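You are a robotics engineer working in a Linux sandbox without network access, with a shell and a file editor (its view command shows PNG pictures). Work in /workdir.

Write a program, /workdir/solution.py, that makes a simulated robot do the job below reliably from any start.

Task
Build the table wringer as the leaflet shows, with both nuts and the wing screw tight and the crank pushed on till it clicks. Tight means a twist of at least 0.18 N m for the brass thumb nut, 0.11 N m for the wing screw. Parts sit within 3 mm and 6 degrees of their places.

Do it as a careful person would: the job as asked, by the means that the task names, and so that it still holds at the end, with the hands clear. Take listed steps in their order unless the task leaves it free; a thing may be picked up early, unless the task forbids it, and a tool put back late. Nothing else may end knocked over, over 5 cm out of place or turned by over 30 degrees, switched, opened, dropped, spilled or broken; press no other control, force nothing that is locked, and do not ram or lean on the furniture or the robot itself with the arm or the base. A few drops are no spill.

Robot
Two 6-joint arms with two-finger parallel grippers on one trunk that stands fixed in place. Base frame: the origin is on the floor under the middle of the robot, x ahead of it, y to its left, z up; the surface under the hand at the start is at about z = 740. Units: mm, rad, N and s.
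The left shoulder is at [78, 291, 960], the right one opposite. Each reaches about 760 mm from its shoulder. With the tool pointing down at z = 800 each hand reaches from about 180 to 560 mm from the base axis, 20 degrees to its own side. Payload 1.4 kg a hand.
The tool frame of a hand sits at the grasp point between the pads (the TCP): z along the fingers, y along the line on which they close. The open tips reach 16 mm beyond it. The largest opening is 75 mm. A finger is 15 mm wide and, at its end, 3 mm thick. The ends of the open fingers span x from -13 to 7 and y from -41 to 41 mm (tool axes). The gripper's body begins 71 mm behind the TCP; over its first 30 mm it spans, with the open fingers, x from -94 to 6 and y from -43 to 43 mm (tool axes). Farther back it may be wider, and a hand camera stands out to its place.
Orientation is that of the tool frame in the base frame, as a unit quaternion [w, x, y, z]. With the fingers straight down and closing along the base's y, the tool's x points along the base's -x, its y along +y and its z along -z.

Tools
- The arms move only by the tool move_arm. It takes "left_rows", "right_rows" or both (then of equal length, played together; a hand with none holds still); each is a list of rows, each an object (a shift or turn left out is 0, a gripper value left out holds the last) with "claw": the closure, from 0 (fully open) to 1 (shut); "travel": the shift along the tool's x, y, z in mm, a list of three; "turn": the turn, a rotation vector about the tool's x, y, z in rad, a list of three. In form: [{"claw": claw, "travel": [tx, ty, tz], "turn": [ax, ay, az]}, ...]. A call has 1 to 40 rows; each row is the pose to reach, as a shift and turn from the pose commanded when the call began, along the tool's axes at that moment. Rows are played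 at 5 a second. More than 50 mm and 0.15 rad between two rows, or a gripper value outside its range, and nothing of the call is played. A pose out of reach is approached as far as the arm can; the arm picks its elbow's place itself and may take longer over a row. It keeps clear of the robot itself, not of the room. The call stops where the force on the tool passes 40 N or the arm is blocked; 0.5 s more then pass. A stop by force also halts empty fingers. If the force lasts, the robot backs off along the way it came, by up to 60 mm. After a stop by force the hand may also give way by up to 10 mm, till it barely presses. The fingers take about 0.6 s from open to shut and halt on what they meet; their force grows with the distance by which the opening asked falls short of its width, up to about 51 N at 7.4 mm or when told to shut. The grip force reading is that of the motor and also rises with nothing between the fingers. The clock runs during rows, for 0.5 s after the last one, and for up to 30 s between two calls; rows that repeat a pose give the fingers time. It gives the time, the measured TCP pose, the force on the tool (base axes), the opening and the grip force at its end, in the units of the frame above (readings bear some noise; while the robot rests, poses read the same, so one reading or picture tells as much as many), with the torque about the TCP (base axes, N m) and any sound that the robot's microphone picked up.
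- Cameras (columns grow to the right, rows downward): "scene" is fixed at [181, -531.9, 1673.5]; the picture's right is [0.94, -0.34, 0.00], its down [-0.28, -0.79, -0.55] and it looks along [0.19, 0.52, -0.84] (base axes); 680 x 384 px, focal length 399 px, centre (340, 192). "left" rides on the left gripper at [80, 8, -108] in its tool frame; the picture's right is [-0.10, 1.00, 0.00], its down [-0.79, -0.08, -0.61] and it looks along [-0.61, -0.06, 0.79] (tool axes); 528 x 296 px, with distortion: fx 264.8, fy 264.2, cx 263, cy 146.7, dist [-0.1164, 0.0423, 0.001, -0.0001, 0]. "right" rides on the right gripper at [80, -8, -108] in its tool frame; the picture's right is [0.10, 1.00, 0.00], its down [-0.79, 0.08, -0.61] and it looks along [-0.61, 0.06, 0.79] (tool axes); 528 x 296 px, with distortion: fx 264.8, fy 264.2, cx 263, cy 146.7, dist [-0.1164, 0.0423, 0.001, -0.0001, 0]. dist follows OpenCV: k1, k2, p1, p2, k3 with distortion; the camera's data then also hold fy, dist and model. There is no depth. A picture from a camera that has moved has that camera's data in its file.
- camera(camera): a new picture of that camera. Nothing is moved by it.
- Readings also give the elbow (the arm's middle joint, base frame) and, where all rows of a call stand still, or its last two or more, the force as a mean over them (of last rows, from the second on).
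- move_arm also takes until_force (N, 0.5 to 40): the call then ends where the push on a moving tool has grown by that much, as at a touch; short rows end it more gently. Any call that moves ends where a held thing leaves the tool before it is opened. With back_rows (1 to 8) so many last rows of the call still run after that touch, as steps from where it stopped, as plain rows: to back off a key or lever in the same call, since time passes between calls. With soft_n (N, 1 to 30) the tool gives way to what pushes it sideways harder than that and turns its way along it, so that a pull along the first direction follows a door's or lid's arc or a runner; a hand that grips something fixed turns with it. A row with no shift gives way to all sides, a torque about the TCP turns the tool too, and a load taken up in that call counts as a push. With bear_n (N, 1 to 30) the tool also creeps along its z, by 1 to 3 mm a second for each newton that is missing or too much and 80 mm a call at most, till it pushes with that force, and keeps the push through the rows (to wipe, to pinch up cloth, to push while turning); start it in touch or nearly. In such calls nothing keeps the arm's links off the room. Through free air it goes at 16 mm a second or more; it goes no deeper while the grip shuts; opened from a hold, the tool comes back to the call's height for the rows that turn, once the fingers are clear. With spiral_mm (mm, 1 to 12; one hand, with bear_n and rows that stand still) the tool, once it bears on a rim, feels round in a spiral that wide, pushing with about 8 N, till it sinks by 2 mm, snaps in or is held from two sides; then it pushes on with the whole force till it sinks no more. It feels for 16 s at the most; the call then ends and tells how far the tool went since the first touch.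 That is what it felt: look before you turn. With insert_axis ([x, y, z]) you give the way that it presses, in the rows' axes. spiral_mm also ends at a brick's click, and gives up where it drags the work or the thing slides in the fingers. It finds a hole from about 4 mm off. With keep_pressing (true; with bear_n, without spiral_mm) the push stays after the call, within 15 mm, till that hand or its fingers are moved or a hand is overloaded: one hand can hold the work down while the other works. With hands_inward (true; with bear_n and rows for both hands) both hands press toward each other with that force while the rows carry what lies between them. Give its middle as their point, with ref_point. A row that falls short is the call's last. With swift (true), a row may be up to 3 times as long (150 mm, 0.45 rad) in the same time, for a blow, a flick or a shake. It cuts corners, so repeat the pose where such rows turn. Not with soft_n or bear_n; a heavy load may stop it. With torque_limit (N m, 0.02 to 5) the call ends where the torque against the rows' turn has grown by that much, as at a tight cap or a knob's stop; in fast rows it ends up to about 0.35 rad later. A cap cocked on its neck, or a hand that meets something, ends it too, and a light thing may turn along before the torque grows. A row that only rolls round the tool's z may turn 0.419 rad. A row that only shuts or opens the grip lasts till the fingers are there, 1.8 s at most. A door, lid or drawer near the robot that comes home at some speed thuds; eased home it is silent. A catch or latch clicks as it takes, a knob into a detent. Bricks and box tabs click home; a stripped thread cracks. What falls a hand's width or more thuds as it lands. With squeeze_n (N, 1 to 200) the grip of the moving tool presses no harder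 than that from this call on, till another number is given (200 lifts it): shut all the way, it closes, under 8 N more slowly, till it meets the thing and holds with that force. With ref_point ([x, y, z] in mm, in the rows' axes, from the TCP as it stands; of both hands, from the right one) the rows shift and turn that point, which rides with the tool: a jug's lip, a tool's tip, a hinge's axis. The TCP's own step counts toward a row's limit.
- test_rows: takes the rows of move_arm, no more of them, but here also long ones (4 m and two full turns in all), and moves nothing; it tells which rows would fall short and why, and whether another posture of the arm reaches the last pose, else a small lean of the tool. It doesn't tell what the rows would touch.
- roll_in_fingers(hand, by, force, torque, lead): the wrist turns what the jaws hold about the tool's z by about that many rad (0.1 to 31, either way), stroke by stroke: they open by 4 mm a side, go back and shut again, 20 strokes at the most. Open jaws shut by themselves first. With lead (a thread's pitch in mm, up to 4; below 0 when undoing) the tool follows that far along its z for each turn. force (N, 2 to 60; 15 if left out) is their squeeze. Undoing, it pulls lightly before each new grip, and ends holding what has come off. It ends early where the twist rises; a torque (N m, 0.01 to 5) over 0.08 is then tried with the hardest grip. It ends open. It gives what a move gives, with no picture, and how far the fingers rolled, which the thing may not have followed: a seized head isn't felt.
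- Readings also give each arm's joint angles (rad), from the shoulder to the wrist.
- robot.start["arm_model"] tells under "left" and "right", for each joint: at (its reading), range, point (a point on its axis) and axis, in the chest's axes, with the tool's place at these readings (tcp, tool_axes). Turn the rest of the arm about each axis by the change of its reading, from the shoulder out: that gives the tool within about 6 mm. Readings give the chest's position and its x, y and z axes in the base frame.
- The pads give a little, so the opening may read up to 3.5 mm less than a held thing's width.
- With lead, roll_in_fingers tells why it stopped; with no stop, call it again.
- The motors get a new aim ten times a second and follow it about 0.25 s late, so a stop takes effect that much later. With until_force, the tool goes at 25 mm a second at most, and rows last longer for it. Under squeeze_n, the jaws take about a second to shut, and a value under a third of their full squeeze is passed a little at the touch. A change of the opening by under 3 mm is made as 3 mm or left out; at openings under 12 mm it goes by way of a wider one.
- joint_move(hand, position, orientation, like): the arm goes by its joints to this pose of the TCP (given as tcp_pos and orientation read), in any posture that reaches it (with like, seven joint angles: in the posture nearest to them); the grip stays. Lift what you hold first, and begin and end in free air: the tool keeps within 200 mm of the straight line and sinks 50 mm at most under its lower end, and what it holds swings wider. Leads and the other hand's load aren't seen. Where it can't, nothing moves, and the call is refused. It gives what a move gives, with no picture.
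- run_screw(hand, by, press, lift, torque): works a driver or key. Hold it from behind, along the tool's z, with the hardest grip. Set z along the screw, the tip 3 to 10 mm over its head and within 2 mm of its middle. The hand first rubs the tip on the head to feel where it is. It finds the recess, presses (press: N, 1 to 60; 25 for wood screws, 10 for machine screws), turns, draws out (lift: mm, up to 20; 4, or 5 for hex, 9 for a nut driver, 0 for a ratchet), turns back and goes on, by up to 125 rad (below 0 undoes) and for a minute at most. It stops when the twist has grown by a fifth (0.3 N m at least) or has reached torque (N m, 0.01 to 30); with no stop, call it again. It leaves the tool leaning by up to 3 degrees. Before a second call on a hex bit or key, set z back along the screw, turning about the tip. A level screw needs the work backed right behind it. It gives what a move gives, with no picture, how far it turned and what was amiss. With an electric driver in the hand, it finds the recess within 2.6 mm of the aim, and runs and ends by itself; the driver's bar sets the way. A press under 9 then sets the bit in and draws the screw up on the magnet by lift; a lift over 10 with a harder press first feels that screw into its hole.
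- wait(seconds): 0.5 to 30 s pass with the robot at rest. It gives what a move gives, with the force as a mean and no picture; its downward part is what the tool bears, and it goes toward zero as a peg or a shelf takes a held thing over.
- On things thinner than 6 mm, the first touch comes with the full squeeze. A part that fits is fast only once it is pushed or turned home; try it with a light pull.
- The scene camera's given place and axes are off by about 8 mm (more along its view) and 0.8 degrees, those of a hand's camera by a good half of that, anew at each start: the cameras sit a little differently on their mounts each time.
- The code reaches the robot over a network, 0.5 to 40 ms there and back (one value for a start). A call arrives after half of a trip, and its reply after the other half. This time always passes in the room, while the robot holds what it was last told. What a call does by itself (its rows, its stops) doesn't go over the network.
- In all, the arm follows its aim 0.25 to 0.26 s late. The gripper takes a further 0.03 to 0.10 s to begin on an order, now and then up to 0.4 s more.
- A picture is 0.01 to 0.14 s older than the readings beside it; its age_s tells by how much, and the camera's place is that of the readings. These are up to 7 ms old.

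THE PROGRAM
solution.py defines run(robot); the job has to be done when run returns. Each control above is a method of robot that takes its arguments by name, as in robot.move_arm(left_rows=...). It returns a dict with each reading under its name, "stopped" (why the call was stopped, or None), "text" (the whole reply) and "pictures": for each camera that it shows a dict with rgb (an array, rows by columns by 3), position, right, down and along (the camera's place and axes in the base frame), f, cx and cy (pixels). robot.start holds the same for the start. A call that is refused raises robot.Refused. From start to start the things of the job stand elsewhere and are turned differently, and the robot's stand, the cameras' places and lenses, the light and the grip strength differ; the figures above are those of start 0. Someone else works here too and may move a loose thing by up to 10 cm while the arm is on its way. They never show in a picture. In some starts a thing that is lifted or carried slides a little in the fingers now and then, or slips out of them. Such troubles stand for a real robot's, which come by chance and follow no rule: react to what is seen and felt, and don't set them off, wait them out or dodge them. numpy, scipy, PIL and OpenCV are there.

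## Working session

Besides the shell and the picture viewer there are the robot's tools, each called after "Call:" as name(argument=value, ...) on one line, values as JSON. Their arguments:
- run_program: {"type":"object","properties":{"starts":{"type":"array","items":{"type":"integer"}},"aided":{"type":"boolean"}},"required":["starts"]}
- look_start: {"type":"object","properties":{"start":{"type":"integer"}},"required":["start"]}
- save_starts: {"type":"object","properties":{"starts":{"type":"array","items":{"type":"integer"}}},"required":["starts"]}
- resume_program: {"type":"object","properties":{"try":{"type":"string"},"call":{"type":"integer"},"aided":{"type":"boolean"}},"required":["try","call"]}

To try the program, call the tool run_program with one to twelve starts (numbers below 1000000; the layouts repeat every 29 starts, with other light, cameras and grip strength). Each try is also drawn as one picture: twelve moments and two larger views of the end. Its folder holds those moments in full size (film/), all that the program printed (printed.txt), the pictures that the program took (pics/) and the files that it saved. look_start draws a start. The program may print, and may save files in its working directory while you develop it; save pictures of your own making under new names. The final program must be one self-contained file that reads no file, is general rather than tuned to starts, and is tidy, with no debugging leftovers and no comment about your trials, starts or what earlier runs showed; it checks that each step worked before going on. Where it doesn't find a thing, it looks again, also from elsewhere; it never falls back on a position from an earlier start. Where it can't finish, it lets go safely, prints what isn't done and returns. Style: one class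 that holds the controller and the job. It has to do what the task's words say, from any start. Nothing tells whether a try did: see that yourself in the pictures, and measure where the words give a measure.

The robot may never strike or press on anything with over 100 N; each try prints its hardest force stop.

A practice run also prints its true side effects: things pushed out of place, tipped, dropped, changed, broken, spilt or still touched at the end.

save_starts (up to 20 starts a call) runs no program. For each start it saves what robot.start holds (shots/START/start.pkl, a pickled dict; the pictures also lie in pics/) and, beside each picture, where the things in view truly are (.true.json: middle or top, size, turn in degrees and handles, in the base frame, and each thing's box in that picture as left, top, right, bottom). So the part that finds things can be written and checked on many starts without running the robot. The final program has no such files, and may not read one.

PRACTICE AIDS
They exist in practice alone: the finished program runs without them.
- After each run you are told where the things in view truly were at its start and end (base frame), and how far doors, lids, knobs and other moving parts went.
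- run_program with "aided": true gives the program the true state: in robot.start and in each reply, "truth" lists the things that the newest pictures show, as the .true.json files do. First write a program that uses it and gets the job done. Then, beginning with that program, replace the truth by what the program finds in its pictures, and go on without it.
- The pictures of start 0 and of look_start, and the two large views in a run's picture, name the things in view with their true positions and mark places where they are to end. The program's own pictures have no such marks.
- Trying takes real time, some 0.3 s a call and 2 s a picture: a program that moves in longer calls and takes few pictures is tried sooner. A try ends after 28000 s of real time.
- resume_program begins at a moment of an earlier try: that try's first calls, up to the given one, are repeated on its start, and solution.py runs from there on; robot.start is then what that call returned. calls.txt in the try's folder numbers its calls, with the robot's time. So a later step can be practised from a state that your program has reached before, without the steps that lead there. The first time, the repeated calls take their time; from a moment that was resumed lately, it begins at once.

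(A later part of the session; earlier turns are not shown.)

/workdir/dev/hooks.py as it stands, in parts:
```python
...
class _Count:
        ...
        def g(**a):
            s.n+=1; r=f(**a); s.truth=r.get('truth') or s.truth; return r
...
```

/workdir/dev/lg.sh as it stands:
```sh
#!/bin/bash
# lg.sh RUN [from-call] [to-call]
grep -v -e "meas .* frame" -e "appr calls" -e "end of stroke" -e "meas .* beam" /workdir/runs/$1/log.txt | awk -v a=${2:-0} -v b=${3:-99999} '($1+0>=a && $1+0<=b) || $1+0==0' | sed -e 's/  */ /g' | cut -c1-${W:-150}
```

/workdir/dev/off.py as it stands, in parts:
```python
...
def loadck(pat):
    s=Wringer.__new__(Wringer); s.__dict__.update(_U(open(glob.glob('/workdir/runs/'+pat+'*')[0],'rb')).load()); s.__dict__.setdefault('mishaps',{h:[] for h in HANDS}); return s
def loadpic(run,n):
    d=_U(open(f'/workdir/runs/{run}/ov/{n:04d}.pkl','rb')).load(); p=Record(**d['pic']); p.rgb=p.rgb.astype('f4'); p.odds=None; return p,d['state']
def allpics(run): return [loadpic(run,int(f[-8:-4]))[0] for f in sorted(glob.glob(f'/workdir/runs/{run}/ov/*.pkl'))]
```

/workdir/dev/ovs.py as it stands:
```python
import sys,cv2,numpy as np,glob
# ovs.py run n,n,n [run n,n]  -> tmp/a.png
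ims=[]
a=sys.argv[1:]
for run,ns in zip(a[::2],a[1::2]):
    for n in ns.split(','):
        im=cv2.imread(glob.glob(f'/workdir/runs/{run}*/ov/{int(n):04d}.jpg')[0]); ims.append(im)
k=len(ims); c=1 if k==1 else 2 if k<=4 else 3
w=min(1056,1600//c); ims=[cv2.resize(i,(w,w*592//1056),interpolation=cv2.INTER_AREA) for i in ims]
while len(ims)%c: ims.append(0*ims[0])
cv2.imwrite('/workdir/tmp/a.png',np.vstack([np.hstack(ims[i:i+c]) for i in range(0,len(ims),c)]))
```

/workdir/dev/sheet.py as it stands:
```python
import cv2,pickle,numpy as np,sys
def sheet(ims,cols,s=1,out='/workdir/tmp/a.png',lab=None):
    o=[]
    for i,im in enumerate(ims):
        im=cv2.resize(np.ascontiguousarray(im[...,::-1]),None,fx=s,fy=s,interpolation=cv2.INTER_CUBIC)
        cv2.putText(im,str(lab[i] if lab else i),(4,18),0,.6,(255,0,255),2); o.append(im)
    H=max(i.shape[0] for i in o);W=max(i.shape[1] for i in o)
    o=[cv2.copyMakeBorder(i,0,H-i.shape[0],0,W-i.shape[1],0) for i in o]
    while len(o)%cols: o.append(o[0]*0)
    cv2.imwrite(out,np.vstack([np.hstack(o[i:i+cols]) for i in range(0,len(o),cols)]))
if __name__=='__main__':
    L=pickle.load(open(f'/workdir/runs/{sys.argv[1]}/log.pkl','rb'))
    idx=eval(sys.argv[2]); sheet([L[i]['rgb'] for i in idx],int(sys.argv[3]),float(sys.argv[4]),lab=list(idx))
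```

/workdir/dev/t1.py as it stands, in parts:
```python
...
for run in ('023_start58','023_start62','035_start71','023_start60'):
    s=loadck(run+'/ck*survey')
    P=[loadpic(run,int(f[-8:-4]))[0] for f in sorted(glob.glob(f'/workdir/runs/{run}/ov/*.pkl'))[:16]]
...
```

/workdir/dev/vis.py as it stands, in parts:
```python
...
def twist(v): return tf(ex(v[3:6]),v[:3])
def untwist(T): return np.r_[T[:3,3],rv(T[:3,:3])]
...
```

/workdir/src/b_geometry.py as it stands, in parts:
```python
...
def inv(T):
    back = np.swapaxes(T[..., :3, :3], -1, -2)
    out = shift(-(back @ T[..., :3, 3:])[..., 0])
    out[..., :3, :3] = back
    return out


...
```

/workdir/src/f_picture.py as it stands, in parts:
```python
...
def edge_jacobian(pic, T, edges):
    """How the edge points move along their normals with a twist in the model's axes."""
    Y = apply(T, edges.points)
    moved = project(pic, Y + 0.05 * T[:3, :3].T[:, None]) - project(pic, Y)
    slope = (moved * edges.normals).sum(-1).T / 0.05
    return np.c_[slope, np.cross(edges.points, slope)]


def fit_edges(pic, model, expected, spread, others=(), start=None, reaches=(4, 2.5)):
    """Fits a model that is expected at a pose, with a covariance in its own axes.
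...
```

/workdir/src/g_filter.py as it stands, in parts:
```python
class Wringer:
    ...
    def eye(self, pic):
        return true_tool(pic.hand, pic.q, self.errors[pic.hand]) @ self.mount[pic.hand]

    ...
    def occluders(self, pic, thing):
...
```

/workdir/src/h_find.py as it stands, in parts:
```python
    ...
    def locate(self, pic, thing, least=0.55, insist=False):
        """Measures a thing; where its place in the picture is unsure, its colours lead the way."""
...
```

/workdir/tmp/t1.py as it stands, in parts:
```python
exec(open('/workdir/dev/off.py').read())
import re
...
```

```bash
cd /workdir; cat > dev/bundle.py <<'EOF'
exec(open('/workdir/dev/off.py').read())
G=eval(sys.argv[1]) if len(sys.argv)>1 else None
def member(X):
    x,y,z=X.T; stud=(z>175); pin=(abs(abs(x)-60)<7)&(abs(abs(y)-57.6)<7)&(z>16); plate=(x<-118)&(z>16)&(abs(y)<25)
    post=~stud&~pin&~plate
    return np.c_[post&(z<6),post&(z>=6)&(z<20),post&(z>=20)&(z<70),post&(z>=150),stud&(z>205),pin&(z<89),pin&(z>=89)&(y>0),pin&(z>=89)&(y<0),plate&(z>60)]*1.
names='bottom basetop slope posttop studtop pinshoulder tipback tipfront plate'.split(); K=len(names)
A=np.zeros((K,K)); B=np.zeros(K)
for run in sorted(glob.glob('/workdir/runs/040_*')+glob.glob('/workdir/runs/038_*')):
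    run=run.split('/')[-1]; s=loadck(run+'/ck*survey'); n0=s.n
    things=[t for t in s.things if t.kind not in('leaflet',) and 'roller' not in t.kind]
    pics=[loadpic(run,int(f[-8:-4]))[0] for f in sorted(glob.glob(f'/workdir/runs/{run}/ov/*.pkl')) if 11<int(f[-8:-4])<=n0]
    N=K+3*len(things)+6*len(pics); H=np.eye(N)*1e-4; g=np.zeros(N)
    for i,p in enumerate(pics):
        s.locate(p,s.frame,.6); E=s.eye(p); c=K+3*len(things)+6*i
        H[c:c+6,c:c+6]+=np.diag([1/25]*3+[1/.03**2]*3)
        for j,t in enumerate(things):
            T=inv(E)@t.pose
            f=fit_edges(p,t.model,T,np.diag([9]*3+[4e-4]*3),s.occluders(p,t),None,(4,3,2.5))
            if f.count<15 or f.share<.75: continue
            e=f.edges; J=edge_jacobian(p,f.T,e); r=e.miss+J@untwist(inv(T)@f.T); w=e.weight*.3
            M=np.zeros((len(r),N))
            Jc=np.array([untwist(inv(T)@inv(twist(1e-4*d))@T)/1e-4 for d in np.eye(6)]).T
            M[:,c:c+6]=J@Jc; M[:,K+3*j:K+3*j+3]=J[:,[0,1,5]]
            if t is s.frame: M[:,:K]=J[:,2:3]*member(e.points)
            H+=M.T@(M*w[:,None]); g+=M.T@(w*r)
    S=np.linalg.solve(H[K:,K:],np.c_[H[K:,:K],g[K:]]); a=H[:K,:K]-H[:K,K:]@S[:,:K]; b=g[:K]-H[:K,K:]@S[:,K]
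    print(run,np.linalg.solve(a,b),flush=True); A+=a; B+=b
print(names); print(np.linalg.solve(A,B), np.sqrt(np.diag(np.linalg.inv(A))))
EOF
OMP_NUM_THREADS=1 python3 dev/bundle.py
```

```text
038_start104 [2.34 1.27 1.88 2.34 2.27 1.97 1.79 1.64 1.43]
038_start111 [2.63 1.06 1.64 2.47 2.26 2.09 1.81 1.78 2.09]
038_start88 [2.58 1.51 2.07 2.25 2.06 1.82 2.26 1.66 1.32]
038_start96 [2.18 1.62 2.12 2.53 2.6  2.04 2.   1.92 1.94]
040_start112 [2.12 1.34 1.68 2.28 2.33 1.68 1.62 2.05 2.14]
040_start113 [1.92 1.06 1.14 2.29 2.12 1.52 1.94 1.64 1.82]
040_start114 [2.36 1.17 1.66 2.63 2.63 2.03 2.28 2.   1.91]
040_start119 [2.61 1.48 1.92 2.38 2.11 2.06 1.68 1.89 1.63]
040_start121 [2.23 0.92 1.67 2.23 2.12 1.6  1.46 1.44 2.26]
040_start122 [2.34 1.69 1.62 2.37 1.97 1.79 1.74 2.22 2.59]
040_start123 [2.19 1.64 1.51 2.59 2.25 1.95 1.81 1.77 1.95]
040_start124 [2.59 1.25 1.84 2.35 2.18 1.87 1.86 1.84 2.18]
040_start133 [2.35 1.35 1.92 2.24 2.18 1.89 1.69 1.59 1.75]
['bottom', 'basetop', 'slope', 'posttop', 'studtop', 'pinshoulder', 'tipback', 'tipfront', 'plate']
[2.37 1.33 1.81 2.37 2.26 1.88 1.82 1.79 1.92] [0.15 0.12 0.22 0.11 0.18 0.17 0.19 0.19 0.32]
```

```bash
cd /workdir; for r in runs/038_* runs/040_*; do awk -v r=${r#runs/} '/GAUGE/ && !/nut|screw/{k=$5; v=($0~/None/)?"-":"+"; s[k]=s[k] v} /INSTALL/{if(k)s[k]=s[k] ","; k=""} END{printf "%s ",substr(r,10); for(k in s) printf "%s:%s ",k,s[k]; print ""}' $r/log.txt; done; grep -h "heard" runs/040_*/log.txt | sed 's/.*heard/heard/' | cut -c1-20 | sort | uniq -c
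```

```text
104 
111 pan:+, guide:-+,+, wooden:+, board:+,+, block:+,+, beam:+, bearing:+,+, crank:+ spring:+, top:+, collar:+,+, 
88 pan:+, wooden:+, block:+,+, beam:+, bearing:+,-+, spring:+, top:+, collar:+,+, 
96 pan:+, wooden:+, block:+,+, beam:+, bearing:+,+, spring:+, top:+, collar:+,+, 
112 pan:++, wooden:+, bearing:-,+, top:+, 
113 pan:+, guide:+,+, wooden:+, board:+,+, block:+,++,+, beam:+, bearing:+,+, crank:+ spring:+, top:+, collar:+,+, 
114 pan:+, guide:-+,+, wooden:+, board:+,+, block:+,+, beam:+, bearing:+,+, crank:+ spring:+, top:+, collar:+,+, 
119 pan:+, wooden:+, block:+,+, beam:+, bearing:+,+, spring:+, top:+, collar:+,+, 
121 
122 pan:+, guide:+,+, wooden:+, board:+,+, block:+,+, beam:+, bearing:+,+, crank:+ spring:+, top:+, collar:----,+, 
123 pan:+, guide:-+,+, wooden:+, board:+,+, block:+,+, beam:+, bearing:+,+, crank:----,----,----,----,---- spring:+, top:+, collar:+,+, 
124 pan:+, guide:-+,+, wooden:+, board:+,+, block:+,+, beam:+, bearing:++,+, crank:+ spring:+, top:+, collar:+,+, 
133 pan:+, wooden:+, block:+,+, bearing:+,+, spring:-, top:+, 
      3 heard: snap
      1 heard: snap stops so
      1 heard: thud
```

```bash
cd /workdir; awk '$1>=93 && $1<=108' runs/040_start121/log.txt | cut -c1-200; sed -n 94,110p runs/040_start121/calls.txt | cut -c1-160; python3 dev/ovs.py 040_start121 95,107; ls runs/040_start121/film; ls runs/040_start121/ov | tail -4
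```

```text
93 169s   meas 93 bearing share 0.89 n 138 sur 1  [-1.3 -1.7 -0.6] [-0.1  0.   1.1]
93 169s SWING -1 -50 left 15 [-100.    22.2  165.4] [107.3 107.3 -33.8]
96 175s   meas 96 frame share 0.84 n 267 sur 2  [0.1 0.8 1.4] [-0.1  0.1  0. ]
98 179s   appr calls 1 miss [0.8 0.9 1.6] F [-0.3, 0.9, 3.2]
99 180s   shut 16.0 [1.0, 0.2, 3.5]
107 196s   meas 107 frame share 0.44 n 301 sur 2 BAD [ 6.8 -6.6  0.6] [-0.1 -0.   1.1]
107 196s   meas 107 frame share 0.43 n 303 sur 2 BAD [ 6.4 -7.   1.2] [-0.3  0.2  1.2]
108 198s   > move_arm | stops so far: 1, the hardest at 40 N stopped in row 9 (left hand): the force on the tool passed its limit at 40 N (the readings are from after the stop); the commanded pose is 
108 198s PLAN pan left cost 2.2 tilt 20 lean 0 at [ 0.  48.6 13. ] [350.1 477.  740. ] -> [362.8 186.3 760. ] cpu 0.3
108 198s PLAN wooden roller left cost 4.4 tilt -10 lean 0 at [20.9 -0.  -4.9] [497.8 507.9 770. ] -> [362.8 186.3 818. ] cpu 1.3
108 198s PLAN top roller left cost 2.7 tilt 38 lean 0 at [ 3.1  0.  -3.9] [578.8 495.4 770. ] -> [362.8 186.3 862. ] cpu 0.8
108 198s next_walk cpu 7
108 198s CK placed cpu 86 rss 343
108 198s INSTALL pan [ 0.  0. 12.]
108 198s PLAN pan left cost 2.2 tilt 20 lean 0 at [ 0.  48.6 13. ] [350.1 477.  740. ] -> [362.8 186.3 760. ] cpu 0.3
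94 174.4 s move_arm
95 175.3 s move_arm
96 175.4 s camera
97 177.0 s move_arm
98 178.7 s move_arm
99 179.9 s move_arm
100 181.8 s move_arm
101 186.2 s move_arm
102 187.7 s move_arm
103 189.8 s move_arm
104 191.8 s move_arm
105 193.3 s move_arm
106 195.7 s move_arm
107 195.7 s camera
108 198.4 s move_arm
109 209.1 s move_arm
110 212.1 s move_arm
00_0s.png
01_13s.png
02_27s.png
03_44s.png
04_91s.png
05_104s.png
06_116s.png
07_129s.png
08_147s.png
09_174s.png
10_198s.png
11_220s.png
0096.jpg
0096.pkl
0107.jpg
0107.pklTraceback (most recent call last):
  File "/workdir/dev/ovs.py", line 7, in <module>
    im=cv2.imread(glob.glob(f'/workdir/runs/{run}*/ov/{int(n):04d}.jpg')[0]); ims.append(im)
                  ~~~~~~~~~~~~~~~~~~~~~~~~~~~~~~~~~~~~~~~~~~~~~~~~~~~~~~^^^
IndexError: list index out of range
```

```bash
cd /workdir; cat > dev/mix.py <<'EOF'
import sys,cv2,numpy as np,glob
# mix.py run item,item  (item: call number, or fNN for a film picture) -> tmp/a.png
ims=[]; a=sys.argv[1:]
for run,ns in zip(a[::2],a[1::2]):
    for n in ns.split(','):
        ims.append(cv2.imread(glob.glob(f'/workdir/runs/{run}/film/{n[1:]}_*')[0] if n[0]=='f' else f'/workdir/runs/{run}/ov/{int(n):04d}.jpg'))
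k=len(ims); c=1 if k==1 else 2 if k<=4 else 3; w=min(1056,1500//c); h=w*592//1056
def fit(i):
    s=min(w/i.shape[1],h/i.shape[0]); j=cv2.resize(i,None,fx=s,fy=s,interpolation=cv2.INTER_AREA)[:h,:w]; o=np.zeros((h,w,3),'u1'); o[:j.shape[0],:j.shape[1]]=j; return o
ims=[fit(i) for i in ims]
while len(ims)%c: ims.append(0*ims[0])
cv2.imwrite('/workdir/tmp/a.png',np.vstack([np.hstack(ims[i:i+c]) for i in range(0,len(ims),c)]))
EOF
python3 dev/mix.py 040_start121 96,107,f10,f11
```

```text
(no output)
```

View /workdir/tmp/a.png

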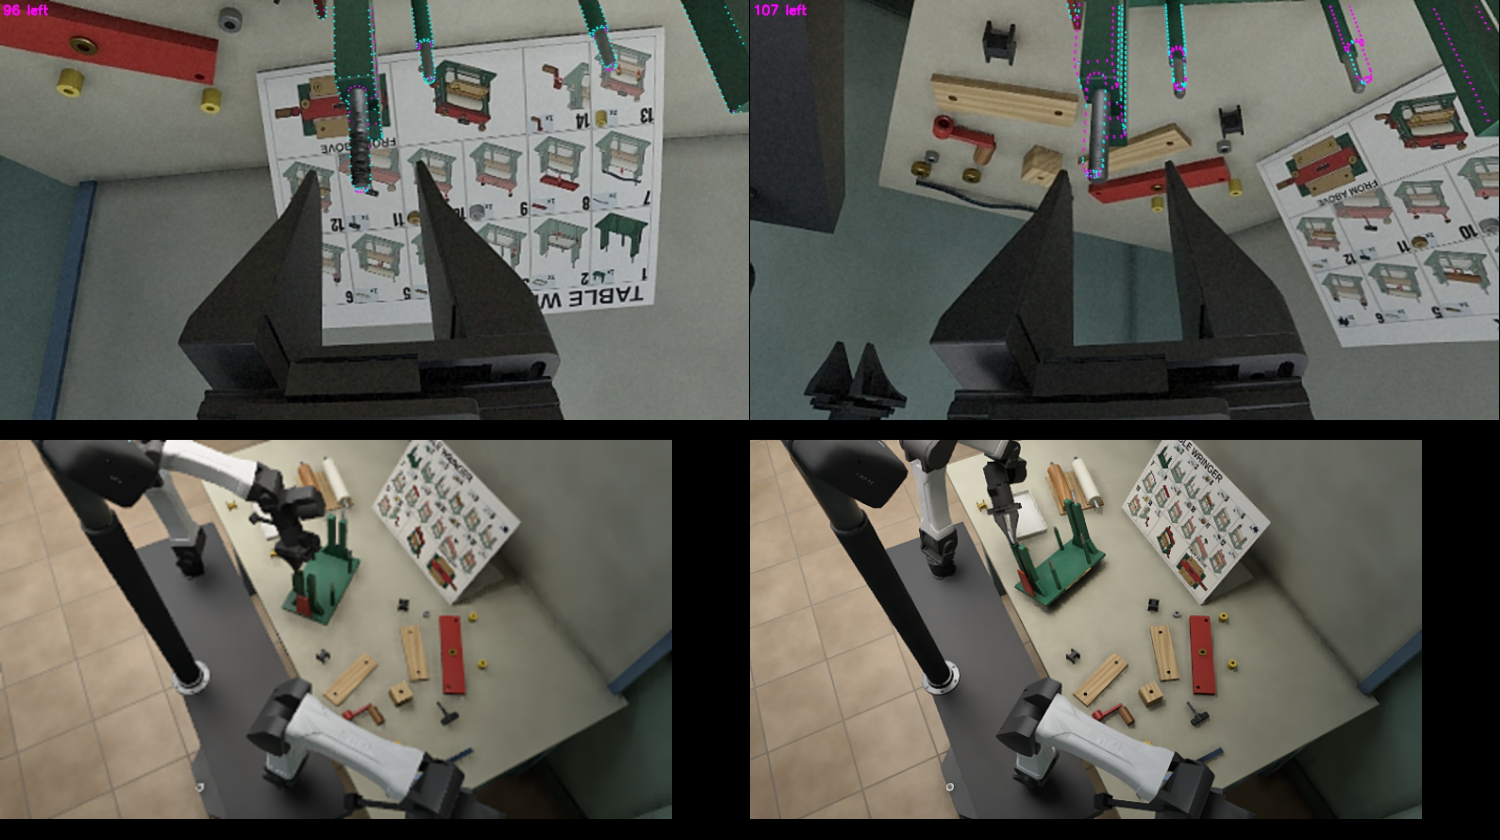

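```bash
cd /workdir; W=175 dev/lg.sh 040_start119 606 630 | grep -v "^ \|^Trace\|^<run\|SETBACK" | head -40; sed -n 120,165p src/h_find.py
```

```text
607 933s load 607 nut share 0.84 n 63 w 26.2 [-0.9 0. -0.2] [ 0.1 0.4 -0.1]
612 938s creep to 10.5 True 0.6,0.5,22.7 -0.0,0.0,21.3 0.4,0.2,18.3 -0.4,0.1,17.3 0.6,0.2,14.2 1.3,-0.2,9.3 F [2.4, 4.6, 2.2]
614 940s creep to 8.0 True 1.3,-0.2,9.3 1.2,0.5,9.1 1.1,0.5,8.6 F [-3.9, -6.1, -1.0]
617 943s GAUGE 617 nut [ 1.3 -0. 9.1] 0.96/92 [ 1. 0.3 -180. ]
621 954s GAUGE 621 nut [ 2.1 -0.6 9. ] 0.76/79 [ -0.3 2.3 180. ]
622 956s > move_arm | stops so far: 1, the hardest at 40 N stopped in row 4 (left hand): the force on the tool passed its limit at 40 N (the readings are from after the stop);
622 956s INSTALL nut [100. -16.5 201. ]
624 957s GAUGE 624 nut [-0.5 -2.1 10.7] 0.86/82 [ -0.6 3.9 180. ]
625 959s > move_arm | stops so far: 2, the hardest at 49 N stopped in row 4 (left hand): the force on the tool passed its limit at 49 N (the readings are from after the stop);
625 959s INSTALL nut [100. -16.5 201. ]
627 961s GAUGE 627 nut [-0. -2. 10.4] 0.85/83 [ -0.7 3.7 180. ]
628 962s > move_arm | stops so far: 3, the hardest at 49 N stopped in row 4 (left hand): the force on the tool passed its limit at 48 N (the readings are from after the stop);
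628 962s INSTALL nut [100. -16.5 201. ]
630 964s GAUGE 630 nut [-0.3 -2.2 10.9] 0.87/83 [ -0.9 4. 180. ]

        """Looks for things ({kind: number}) in pictures; gives (kind, pose) of those it finds."""
        views = [(pic, self.free_pixels(pic)) for pic in pics]
        rated = []
        for kind in wanted:
            tried, judged = [], []
            for pose in [pose for view, lying in product(views, self.rests(kind))
                         for pose in self.guesses(*view, kind, lying, [] if thorough else tried)]:
                if not any(self.same(kind, pose, old, 6, 0.15) for old in judged):
                    judged.append(pose)
                    rated.append((*self.judge(kind, pose, views), kind))
        found = []
        for merit, pose, kind in sorted(rated, key=lambda r: -r[0]):
            if (merit > (0.85 if SHAPES[kind].radius < 60 else 0.7) and self.has_place(kind, pose, found)
                    and sum(k == kind for k, _ in found) < wanted[kind]):
                found.append((kind, pose))
        return found

    @staticmethod
    def same(kind, A, B, mm, rad):
        folds = FOLDS.get(kind, 2)
        turn = wrap(yaw_of(A @ inv(B)), 2 * np.pi / folds) if folds else 0
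        return norm(A[:3, 3] - B[:3, 3]) < mm and abs(turn) < rad

    def locate(self, pic, thing, least=0.55, insist=False):
        """Measures a thing; where its place in the picture is unsure, its colours lead the way."""
        expected, H = self.expect(pic, thing)
        middle = apply(expected, thing.model.middle)
        if middle[2] < 30 or not in_view(pic, apply(expected, thing.model.points[::5])).any():
            return Record(good=False, count=0, share=0)
        sigma = np.sqrt(np.trace(H[:3] @ self.cov @ H[:3].T)) * pic.focal[0] / norm(middle)
        start = None
        if sigma > 3:
            free, start = self.free_pixels(pic, thing), expected
            for window in (int(min(2.5 * sigma, 70)), 6):
                start = match_colours(pic, free, thing.model, start, window).T
        fit = self.measure(pic, thing, start, least)
        if not fit.good and fit.count and insist:
            x, y, turn = grid(*[np.arange(-9, 9.1, 1.5)] * 2, np.arange(-6, 6.1, 2) / thing.model.radius)
            motions = inv(thing.pose) @ shift(x, y, 0) @ about(thing.pose[:3, 3], spin("z", turn))
            spread = np.diag([1] * 3 + [1e-4] * 3) + thing.model.slack
            start = seek(pic, thing.model, expected, motions @ thing.pose, spread,
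                         self.occluders(pic, thing)).T
            self.loosen(thing, 3, 2 / thing.model.radius)
            fit = self.measure(pic, thing, start, least - 0.13)
        return fit
```

```bash
cd /workdir; W=150 dev/lg.sh 040_start112 96 340 | grep -v "^ \|^Trace\|^<run" | grep -v "PLAN .*roller" | head -120
```

```text
98 185s meas 98 collar share 0.88 n 72 sur 0 [ 1.1 0.1 -0.5] [-0. 0. -0.]
102 190s shut 18.6 [-0.9, -0.9, 0.5]
104 192s load 104 collar share 0.95 n 58 w 18.6 [-0.2 0. 0.5] [ 0. 0.8 -0. ]
106 199s load 106 collar share 0.78 n 58 w 18.4 [-0.3 -0. 0.6] [0. 1. 0.]
111 204s meas 111 collar share 0.90 n 74 sur 0 [-0.4 -0.1 -0.3] [ 0. 0. -0.]
111 204s CK placed cpu 81 rss 342
111 204s INSTALL pan [ 0. 0. 12.]
111 204s PLAN pan left cost 2.4 tilt 30 lean 0 at [ 0. 48.6 13. ] [254.4 442.6 740. ] -> [395. -5.7 760. ] cpu 0.3
114 211s meas 114 pan share 0.24 n 505 sur 12 BAD [ 1. -7. -1.1] [-0.2 0.1 -0. ]
114 211s meas 114 pan share 0.78 n 497 sur 2 [-1.5 0.2 0.1] [0. 0.2 0.2]
117 215s shut 2.4 [-2.3, -0.7, 11.0]
119 217s load 119 pan share 0.71 n 352 w 2.4 [-0.1 -0.1 0.5] [-0.2 0.1 -0.1]
122 227s load 122 pan share 0.78 n 365 w 2.0 [ 1.5 -0.2 3.2] [ 1.2 -0.6 -0.3]
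128 234s load 128 pan share 0.84 n 365 w 2.0 [ 1.9 -0.4 3.1] [ 1.2 -0.7 -0.2]
136 241s creep to 155.0 True -0.4,1.7,167.2 -1.5,-0.4,162.4 -1.3,-0.1,160.8 -1.0,-0.0,160.1 -0.9,-0.2,157.2 -1.0,0.1,153.9 F [5.5, 0.9, 6.5]
139 244s load 139 pan share 0.94 n 338 w 2.0 [ 4.3 -0.5 6.4] [ 1.1 -30.4 0.3]
140 249s SETBACK the pan has slid in the fingers
140 249s RECOVER
143 260s load 143 pan share 0.88 n 353 w 2.0 [0.4 0. 1.6] [0.8 1.4 0.2]
148 266s meas 148 pan share 0.20 n 377 sur 9 BAD [ 3.6 -9.1 -0.2] [-0.1 -0. -3.3]
148 266s INSTALL pan [ 0. 0. 12.]
148 266s PLAN pan left cost 3.0 tilt 30 lean 0 at [ 0. 48.6 13. ] [254.2 441.5 740. ] -> [395. -5.7 752. ] cpu 0.3
151 269s meas 151 pan share 0.27 n 507 sur 4 BAD [ 3.2 -7.2 0.4] [-0.1 -0.1 1.6]
151 269s meas 151 pan share 0.80 n 508 sur 1 [ 3.7 -0.8 0.3] [-0.1 0.1 1.4]
155 274s shut 2.4 [-6.0, -2.5, 13.0]
157 277s load 157 pan share 0.67 n 352 w 2.4 [-0.1 -0.2 0.7] [-0.1 0.1 -0. ]
160 286s load 160 pan share 0.80 n 352 w 2.4 [-0. -0.3 0.8] [-0.1 0.1 0.1]
166 294s load 166 pan share 0.81 n 352 w 2.4 [ 0.1 -0.4 0.9] [-0.2 0.1 0.2]
174 301s creep to 155.0 True -0.2,-0.9,167.8 -2.2,-0.4,162.3 -1.7,-0.4,161.3 -1.8,-0.1,160.4 -1.8,0.0,157.7 -1.4,0.3,154.9 F [5.8, -0.3, 6.1]
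177 304s load 177 pan share 0.93 n 335 w 2.2 [-2.7 -0.3 1.9] [ -0.4 -26.5 0. ]
178 309s SETBACK the pan has slid in the fingers
178 309s RECOVER
181 319s load 181 pan share 0.88 n 344 w 2.2 [0.5 0.1 0.5] [ 0.2 -0.2 0.1]
186 325s meas 186 pan share 0.39 n 500 sur 4 BAD [ 2.9 -6.2 0.4] [-0. -0.1 1.5]
186 325s INSTALL pan [ 0. 0. 12.]
186 325s PLAN pan left cost 3.7 tilt 30 lean 0 at [ 0. 48.6 13. ] [255.2 444.6 740. ] -> [394.9 -5.8 777. ] cpu 0.3
189 328s meas 189 pan share 0.24 n 501 sur 3 BAD [-0.2 -6.5 0.4] [-0.1 -0.1 0.7]
189 328s meas 189 pan share 0.79 n 500 sur 0 [ 1. -0.6 0. ] [-0. 0.1 0.9]
194 334s shut 2.4 [-2.0, -1.6, 12.7]
196 337s load 196 pan share 0.68 n 355 w 2.4 [-0. -0.1 0.6] [-0.1 0.2 -0. ]
199 346s load 199 pan share 0.79 n 355 w 2.4 [ 0.3 -0.2 0.4] [-0.2 0.2 0. ]
205 353s load 205 pan share 0.79 n 355 w 2.4 [ 0.4 -0.3 0.5] [-0.3 0.1 0. ]
213 361s creep to 155.0 True -0.4,-0.0,168.2 -2.2,-0.3,161.7 -2.6,-0.4,161.0 -2.1,-0.4,158.2 -2.0,-0.1,156.1 -2.2,-0.0,155.7 F [2.3, 3.3, 7.3]
217 365s load 217 pan share 0.94 n 326 w 2.2 [ 1.4 -0.6 0.6] [ 0. -27.6 0.5]
218 370s SETBACK the pan has slid in the fingers
218 370s RECOVER
221 380s load 221 pan share 0.88 n 341 w 2.2 [0.3 0. 0.4] [ 0.3 -0.1 0. ]
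226 386s meas 226 pan share 0.42 n 498 sur 6 BAD [ 5.6 -6.4 0.6] [-0.1 -0.2 0.9]
226 386s INSTALL pan [ 0. 0. 12.]
226 386s PLAN pan left cost 3.9 tilt 30 lean 0 at [20. 48.6 13. ] [255.7 445.4 740. ] -> [394.9 -5.8 777. ] cpu 0.3
229 390s meas 229 pan share 0.29 n 539 sur 4 BAD [ 3.2 -6.8 0.2] [-0. -0. 2.1]
229 390s meas 229 pan share 0.80 n 538 sur 1 [ 3.7 -0.6 -0.1] [-0. 0.1 1.2]
234 396s shut 2.4 [-3.6, -2.2, 9.9]
236 398s load 236 pan share 0.58 n 459 w 2.4 [ 0. 0. -0.] [0. 0. 0.]
239 409s load 239 pan share 0.52 n 455 w 2.4 [ 0. 0. -0.] [0. 0. 0.]
244 416s load 244 pan share 0.52 n 454 w 2.4 [ 0. 0. -0.] [0. 0. 0.]
252 425s creep to 155.0 True -0.7,-0.2,170.3 -1.5,-0.7,163.1 -1.6,-0.0,161.7 -1.8,0.1,159.7 -1.8,0.2,158.0 -1.6,0.2,155.6 F [4.9, 1.6, 6.1]
256 429s load 256 pan share 0.82 n 337 w 2.2 [-1.7 -0.3 1.7] [ -0.3 -21.6 0.3]
265 439s creep to 98.0 True -12.7,-0.5,127.1 -0.4,0.1,106.5 -0.4,-0.1,103.9 0.4,-0.8,102.5 0.0,0.2,99.1 0.0,-0.3,98.6 F [-1.4, 2.4, 2.0]
272 446s creep to 68.0 True 0.6,0.9,82.4 0.1,-0.0,77.1 0.7,-2.2,73.6 0.5,-0.2,71.3 0.6,-0.5,69.5 -0.1,-0.5,66.9 F [-2.5, 1.0, 2.0]
276 451s creep to 25.0 False -2.7,-0.6,34.8 -1.8,-0.8,34.1 -2.7,-1.0,33.5 F [-1.9, -3.3, 17.0]
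278 469s FEEL False [-2.7 -1. 33.5] [-3. -0.6 30.1] [1.9, -12.9, 9.4]
282 478s load 282 pan share 0.94 n 365 w 2.2 [ 0.4 -0.3 0.3] [-0.2 3.2 0. ]
287 483s creep to 155.0 True 2.0,3.8,167.4 0.2,1.4,164.6 -0.4,0.1,163.0 -0.0,-1.4,160.2 -0.1,-1.5,157.8 -0.4,-2.2,155.9 F [0.1, 0.5, 1.5]
291 487s load 291 pan share 0.73 n 257 w 2.2 [ 0.5 -0.3 0.6] [-0. 2.8 -0.2]
297 493s creep to 98.0 True -1.9,-0.5,112.3 -0.1,-0.1,105.7 0.8,0.4,104.4 0.4,0.1,102.5 0.8,0.6,100.1 1.0,1.2,97.6 F [-1.5, -0.4, 3.0]
304 500s creep to 68.0 True 0.1,-0.2,82.9 -0.7,0.5,78.9 0.1,-0.1,77.1 0.2,-0.3,74.2 -0.4,-0.1,71.7 -0.0,-0.4,68.9 F [-1.4, -0.3, 1.6]
310 507s creep to 25.0 False -4.4,-0.8,32.4 -4.2,-1.0,31.1 -3.2,-1.3,30.3 -2.8,-1.4,29.6 -1.9,0.8,28.0 F [1.2, -18.9, 17.4]
313 511s GAUGE 313 pan [ 1.3 -2.9 4.3] 0.80/215 [0. 0.3 0.3]
315 516s GAUGE 315 pan [-1.9 -1.2 -1.2] 0.82/584 [-0.2 -0.1 -0.1]
315 516s CK pan cpu 107 rss 474
315 516s INSTALL bearing [100. 0. 56.]
315 516s PLAN bearing left cost 4.0 tilt 30 lean 0 at [ 0. 0. 15.] [338.9 238.5 740. ] -> [442. 82.8 866. ] cpu 0.1
318 522s meas 318 bearing share 0.94 n 156 sur 0 [ 0.6 -0.9 0.1] [-0. -0. 0.1]
322 527s shut 24.6 [-2.1, 0.4, 2.8]
324 530s load 324 bearing share 0.93 n 117 w 24.6 [-0.9 0.1 -0. ] [ 0.1 0.3 -0.2]
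326 533s load 326 bearing share 0.89 n 117 w 24.6 [-1. 0. -0.] [0.4 0.3 0. ]
332 540s load 332 bearing share 0.79 n 117 w 24.6 [-0.7 0. -0.5] [0.2 0.9 0.3]
338 545s creep to 111.0 True -0.3,1.5,126.3 0.1,-0.5,122.3 0.1,-0.8,119.9 -0.2,0.6,115.9 0.4,0.3,114.4 -0.9,0.6,111.6 F [-1.3, 0.3, 3.1]
```

```bash
cd /workdir; python3 dev/mix.py 040_start112 114,128,139,282
```

```text
(no output)
```

View /workdir/tmp/a.png

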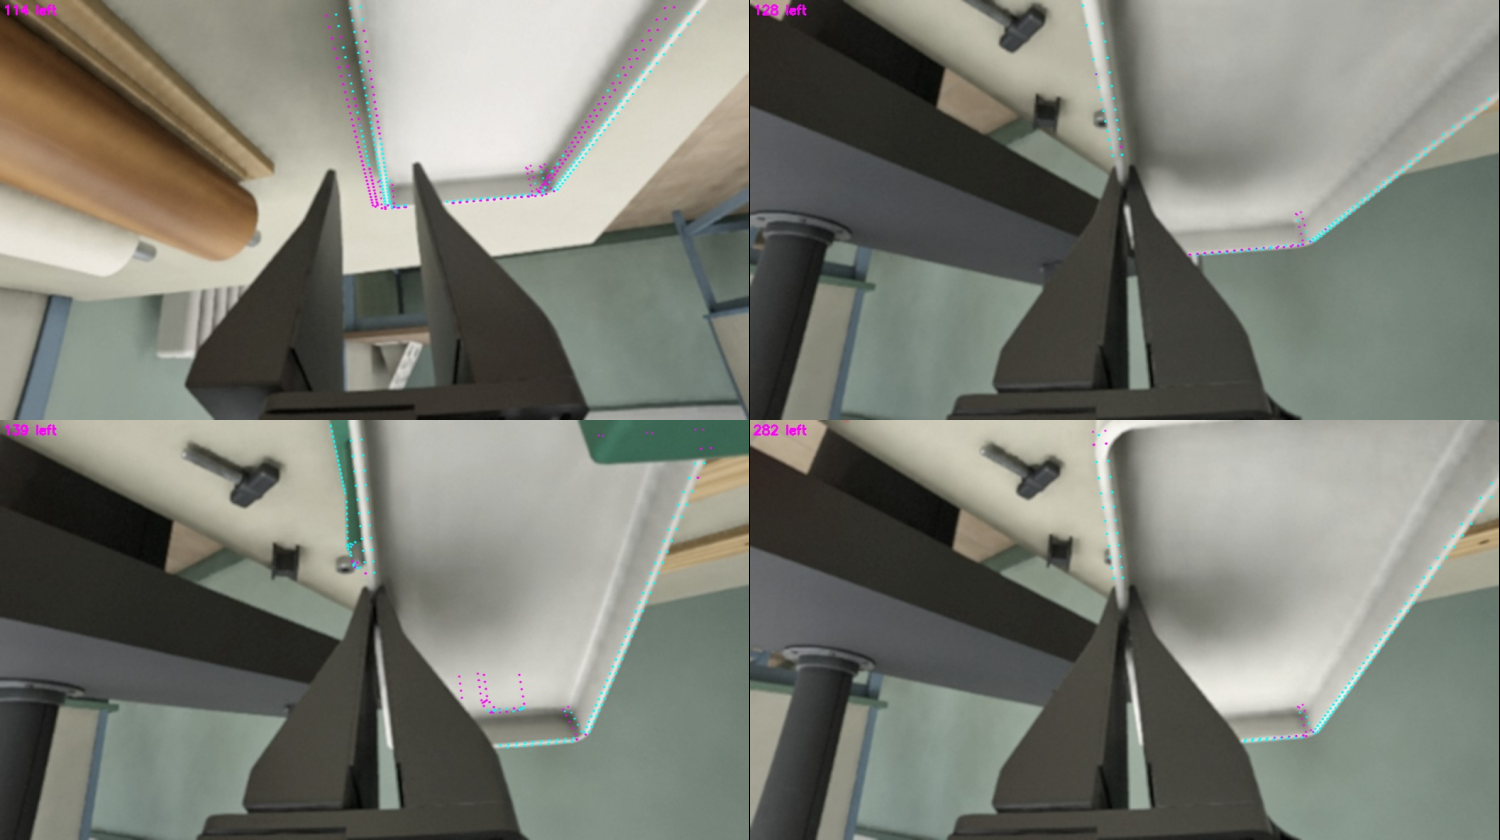

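```bash
cd /workdir; ls src dev; wc -l src/*; df -h /workdir | tail -1; cat src/a_head.py src/b_geometry.py
```

```text
dev:
__pycache__
allideal.sh
an3.py
bundle.py
cal0.py
cal1.py
clr.py
col.py
crops.py
det.py
dims.py
ed.py
far.py
feas.py
fixck.py
fm.py
fmap.py
fmap2.py
fmap3.py
fshow.py
gm.py
hooks.py
ideal.py
kin.py
lays.py
lf.py
lg.sh
map2.py
mix.py
mosaic.py
off.py
ovc.py
ovs.py
plot.py
pm.py
pm2.py
rect.py
resurvey.py
s1.py
s10.py
s11.py
s12.py
s2.py
s3.py
s4.py
s5.py
s6.py
s7.py
s8.py
s9.py
sheet.py
t1.py
t21.py
t22.py
t23.py
t24.py
t30.py
top.py
vis.py
why.py
why2.py
wire.py

src:
a_head.py
b_geometry.py
c_arm.py
d_shapes.py
e_parts.py
f_picture.py
fz_grips.py
g_filter.py
h_find.py
i_motion.py
j_plan.py
k_survey.py
l_hands.py
m_walk.py
n_job.py
z_run.py
    30 src/a_head.py
    94 src/b_geometry.py
   124 src/c_arm.py
   125 src/d_shapes.py
   117 src/e_parts.py
   328 src/f_picture.py
   167 src/fz_grips.py
   128 src/g_filter.py
   165 src/h_find.py
   244 src/i_motion.py
   214 src/j_plan.py
   226 src/k_survey.py
   137 src/l_hands.py
   260 src/m_walk.py
   386 src/n_job.py
     4 src/z_run.py
  2749 total
/dev/vda        252G  6.3G   75G   8% /
"""Builds the table wringer with two soft arms and their hand cameras.

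Every part has a solid model. Models are fitted to the edges in the pictures, and one Kalman
filter keeps both the places of the things and the errors of the arms. Grips and paths are
chosen by checking reach and clearance against the same models. Units are mm, rad, N and s.
"""
import re
from contextlib import suppress
from functools import lru_cache
from itertools import product
from types import SimpleNamespace as Record

import cv2
import numpy as np
from scipy.ndimage import map_coordinates
from scipy.sparse.csgraph import dijkstra
from scipy.spatial.transform import Rotation

DEG = np.pi / 180
TABLE = 740.0
HANDS = ("left", "right")
SIDE = {"left": 1, "right": -1}
OTHER = {"left": "right", "right": "left"}
OPEN = 75.0


class Setback(Exception):
    """A step went wrong, and may be tried again."""


# ---------------------------------------------------------------------------------------------
# Poses are 4 x 4 matrices; all of these functions also take stacks of them.

def shift(x, y=None, z=None):
    p = np.asarray(x, float) if y is None else np.stack(np.broadcast_arrays(x, y, z), -1)
    T = np.tile(np.eye(4), p.shape[:-1] + (1, 1))
    T[..., :3, 3] = p
    return T


def spin(axis, angle):
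    i, j = {"x": (1, 2), "y": (2, 0), "z": (0, 1)}[axis]
    T = np.tile(np.eye(4), np.shape(angle) + (1, 1))
    T[..., i, i] = T[..., j, j] = np.cos(angle)
    T[..., j, i] = np.sin(angle)
    T[..., i, j] = -np.sin(angle)
    return T


def twist(v):
    """The pose with the shift v[:3] and the rotation vector v[3:]."""
    v = np.array(v, float)
    T = shift(v[..., :3])
    turn = Rotation.from_rotvec(v[..., 3:].reshape(-1, 3))
    T[..., :3, :3] = turn.as_matrix().reshape(v.shape[:-1] + (3, 3))
    return T


def untwist(T):
    turn = Rotation.from_matrix(T[..., :3, :3].reshape(-1, 3, 3)).as_rotvec()
    return np.concatenate([T[..., :3, 3], turn.reshape(T.shape[:-2] + (3,))], -1)


def inv(T):
    back = np.swapaxes(T[..., :3, :3], -1, -2)
    out = shift(-(back @ T[..., :3, 3:])[..., 0])
    out[..., :3, :3] = back
    return out


def apply(T, points):
    points = np.asarray(points, float)
    if points.ndim == 1:
        return T[..., :3, :3] @ points + T[..., :3, 3]
    return points @ np.swapaxes(T[..., :3, :3], -1, -2) + T[..., None, :3, 3]


def norm(v):
    return np.linalg.norm(v, axis=-1)


def unit(v):
    return np.asarray(v, float) / np.maximum(norm(v), 1e-9)[..., None]


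def wrap(angle, period=2 * np.pi):
    return (angle + period / 2) % period - period / 2


def yaw_of(T):
    return np.arctan2(T[..., 1, 0] - T[..., 0, 1], T[..., 0, 0] + T[..., 1, 1])


def flat(x, y, yaw, z=TABLE):
    return shift(x, y, z) @ spin("z", yaw)


def about(point, turn):
    """The motion that turns by `turn` about a point."""
    return shift(point) @ turn @ shift(-np.asarray(point, float))


def between(A, B, steps):
    """Poses on the straight way from A to B, without A."""
    return A @ twist(np.outer(np.arange(1, steps + 1) / steps, untwist(inv(A) @ B)))


def apply_planes(planes, points):
    """How far points lie outside a convex outline in x and y, given by its planes."""
    return (points[..., :2] @ planes[:, :2].T + planes[:, 2]).max(-1)


def outside(points, zone):
    """How far points lie outside a rectangle (x from, x to, half its width in y)."""
    x, y = points[..., 0], points[..., 1]
    dx, dy = np.maximum(zone[0] - x, x - zone[1]), abs(y) - zone[2]
    return np.where((dx > 0) & (dy > 0), np.hypot(dx, dy), np.maximum(dx, dy))


def grid(*axes):
    """All combinations of the given values, one array for each axis."""
    return [a.ravel() for a in np.meshgrid(*axes, indexing="ij")]
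```

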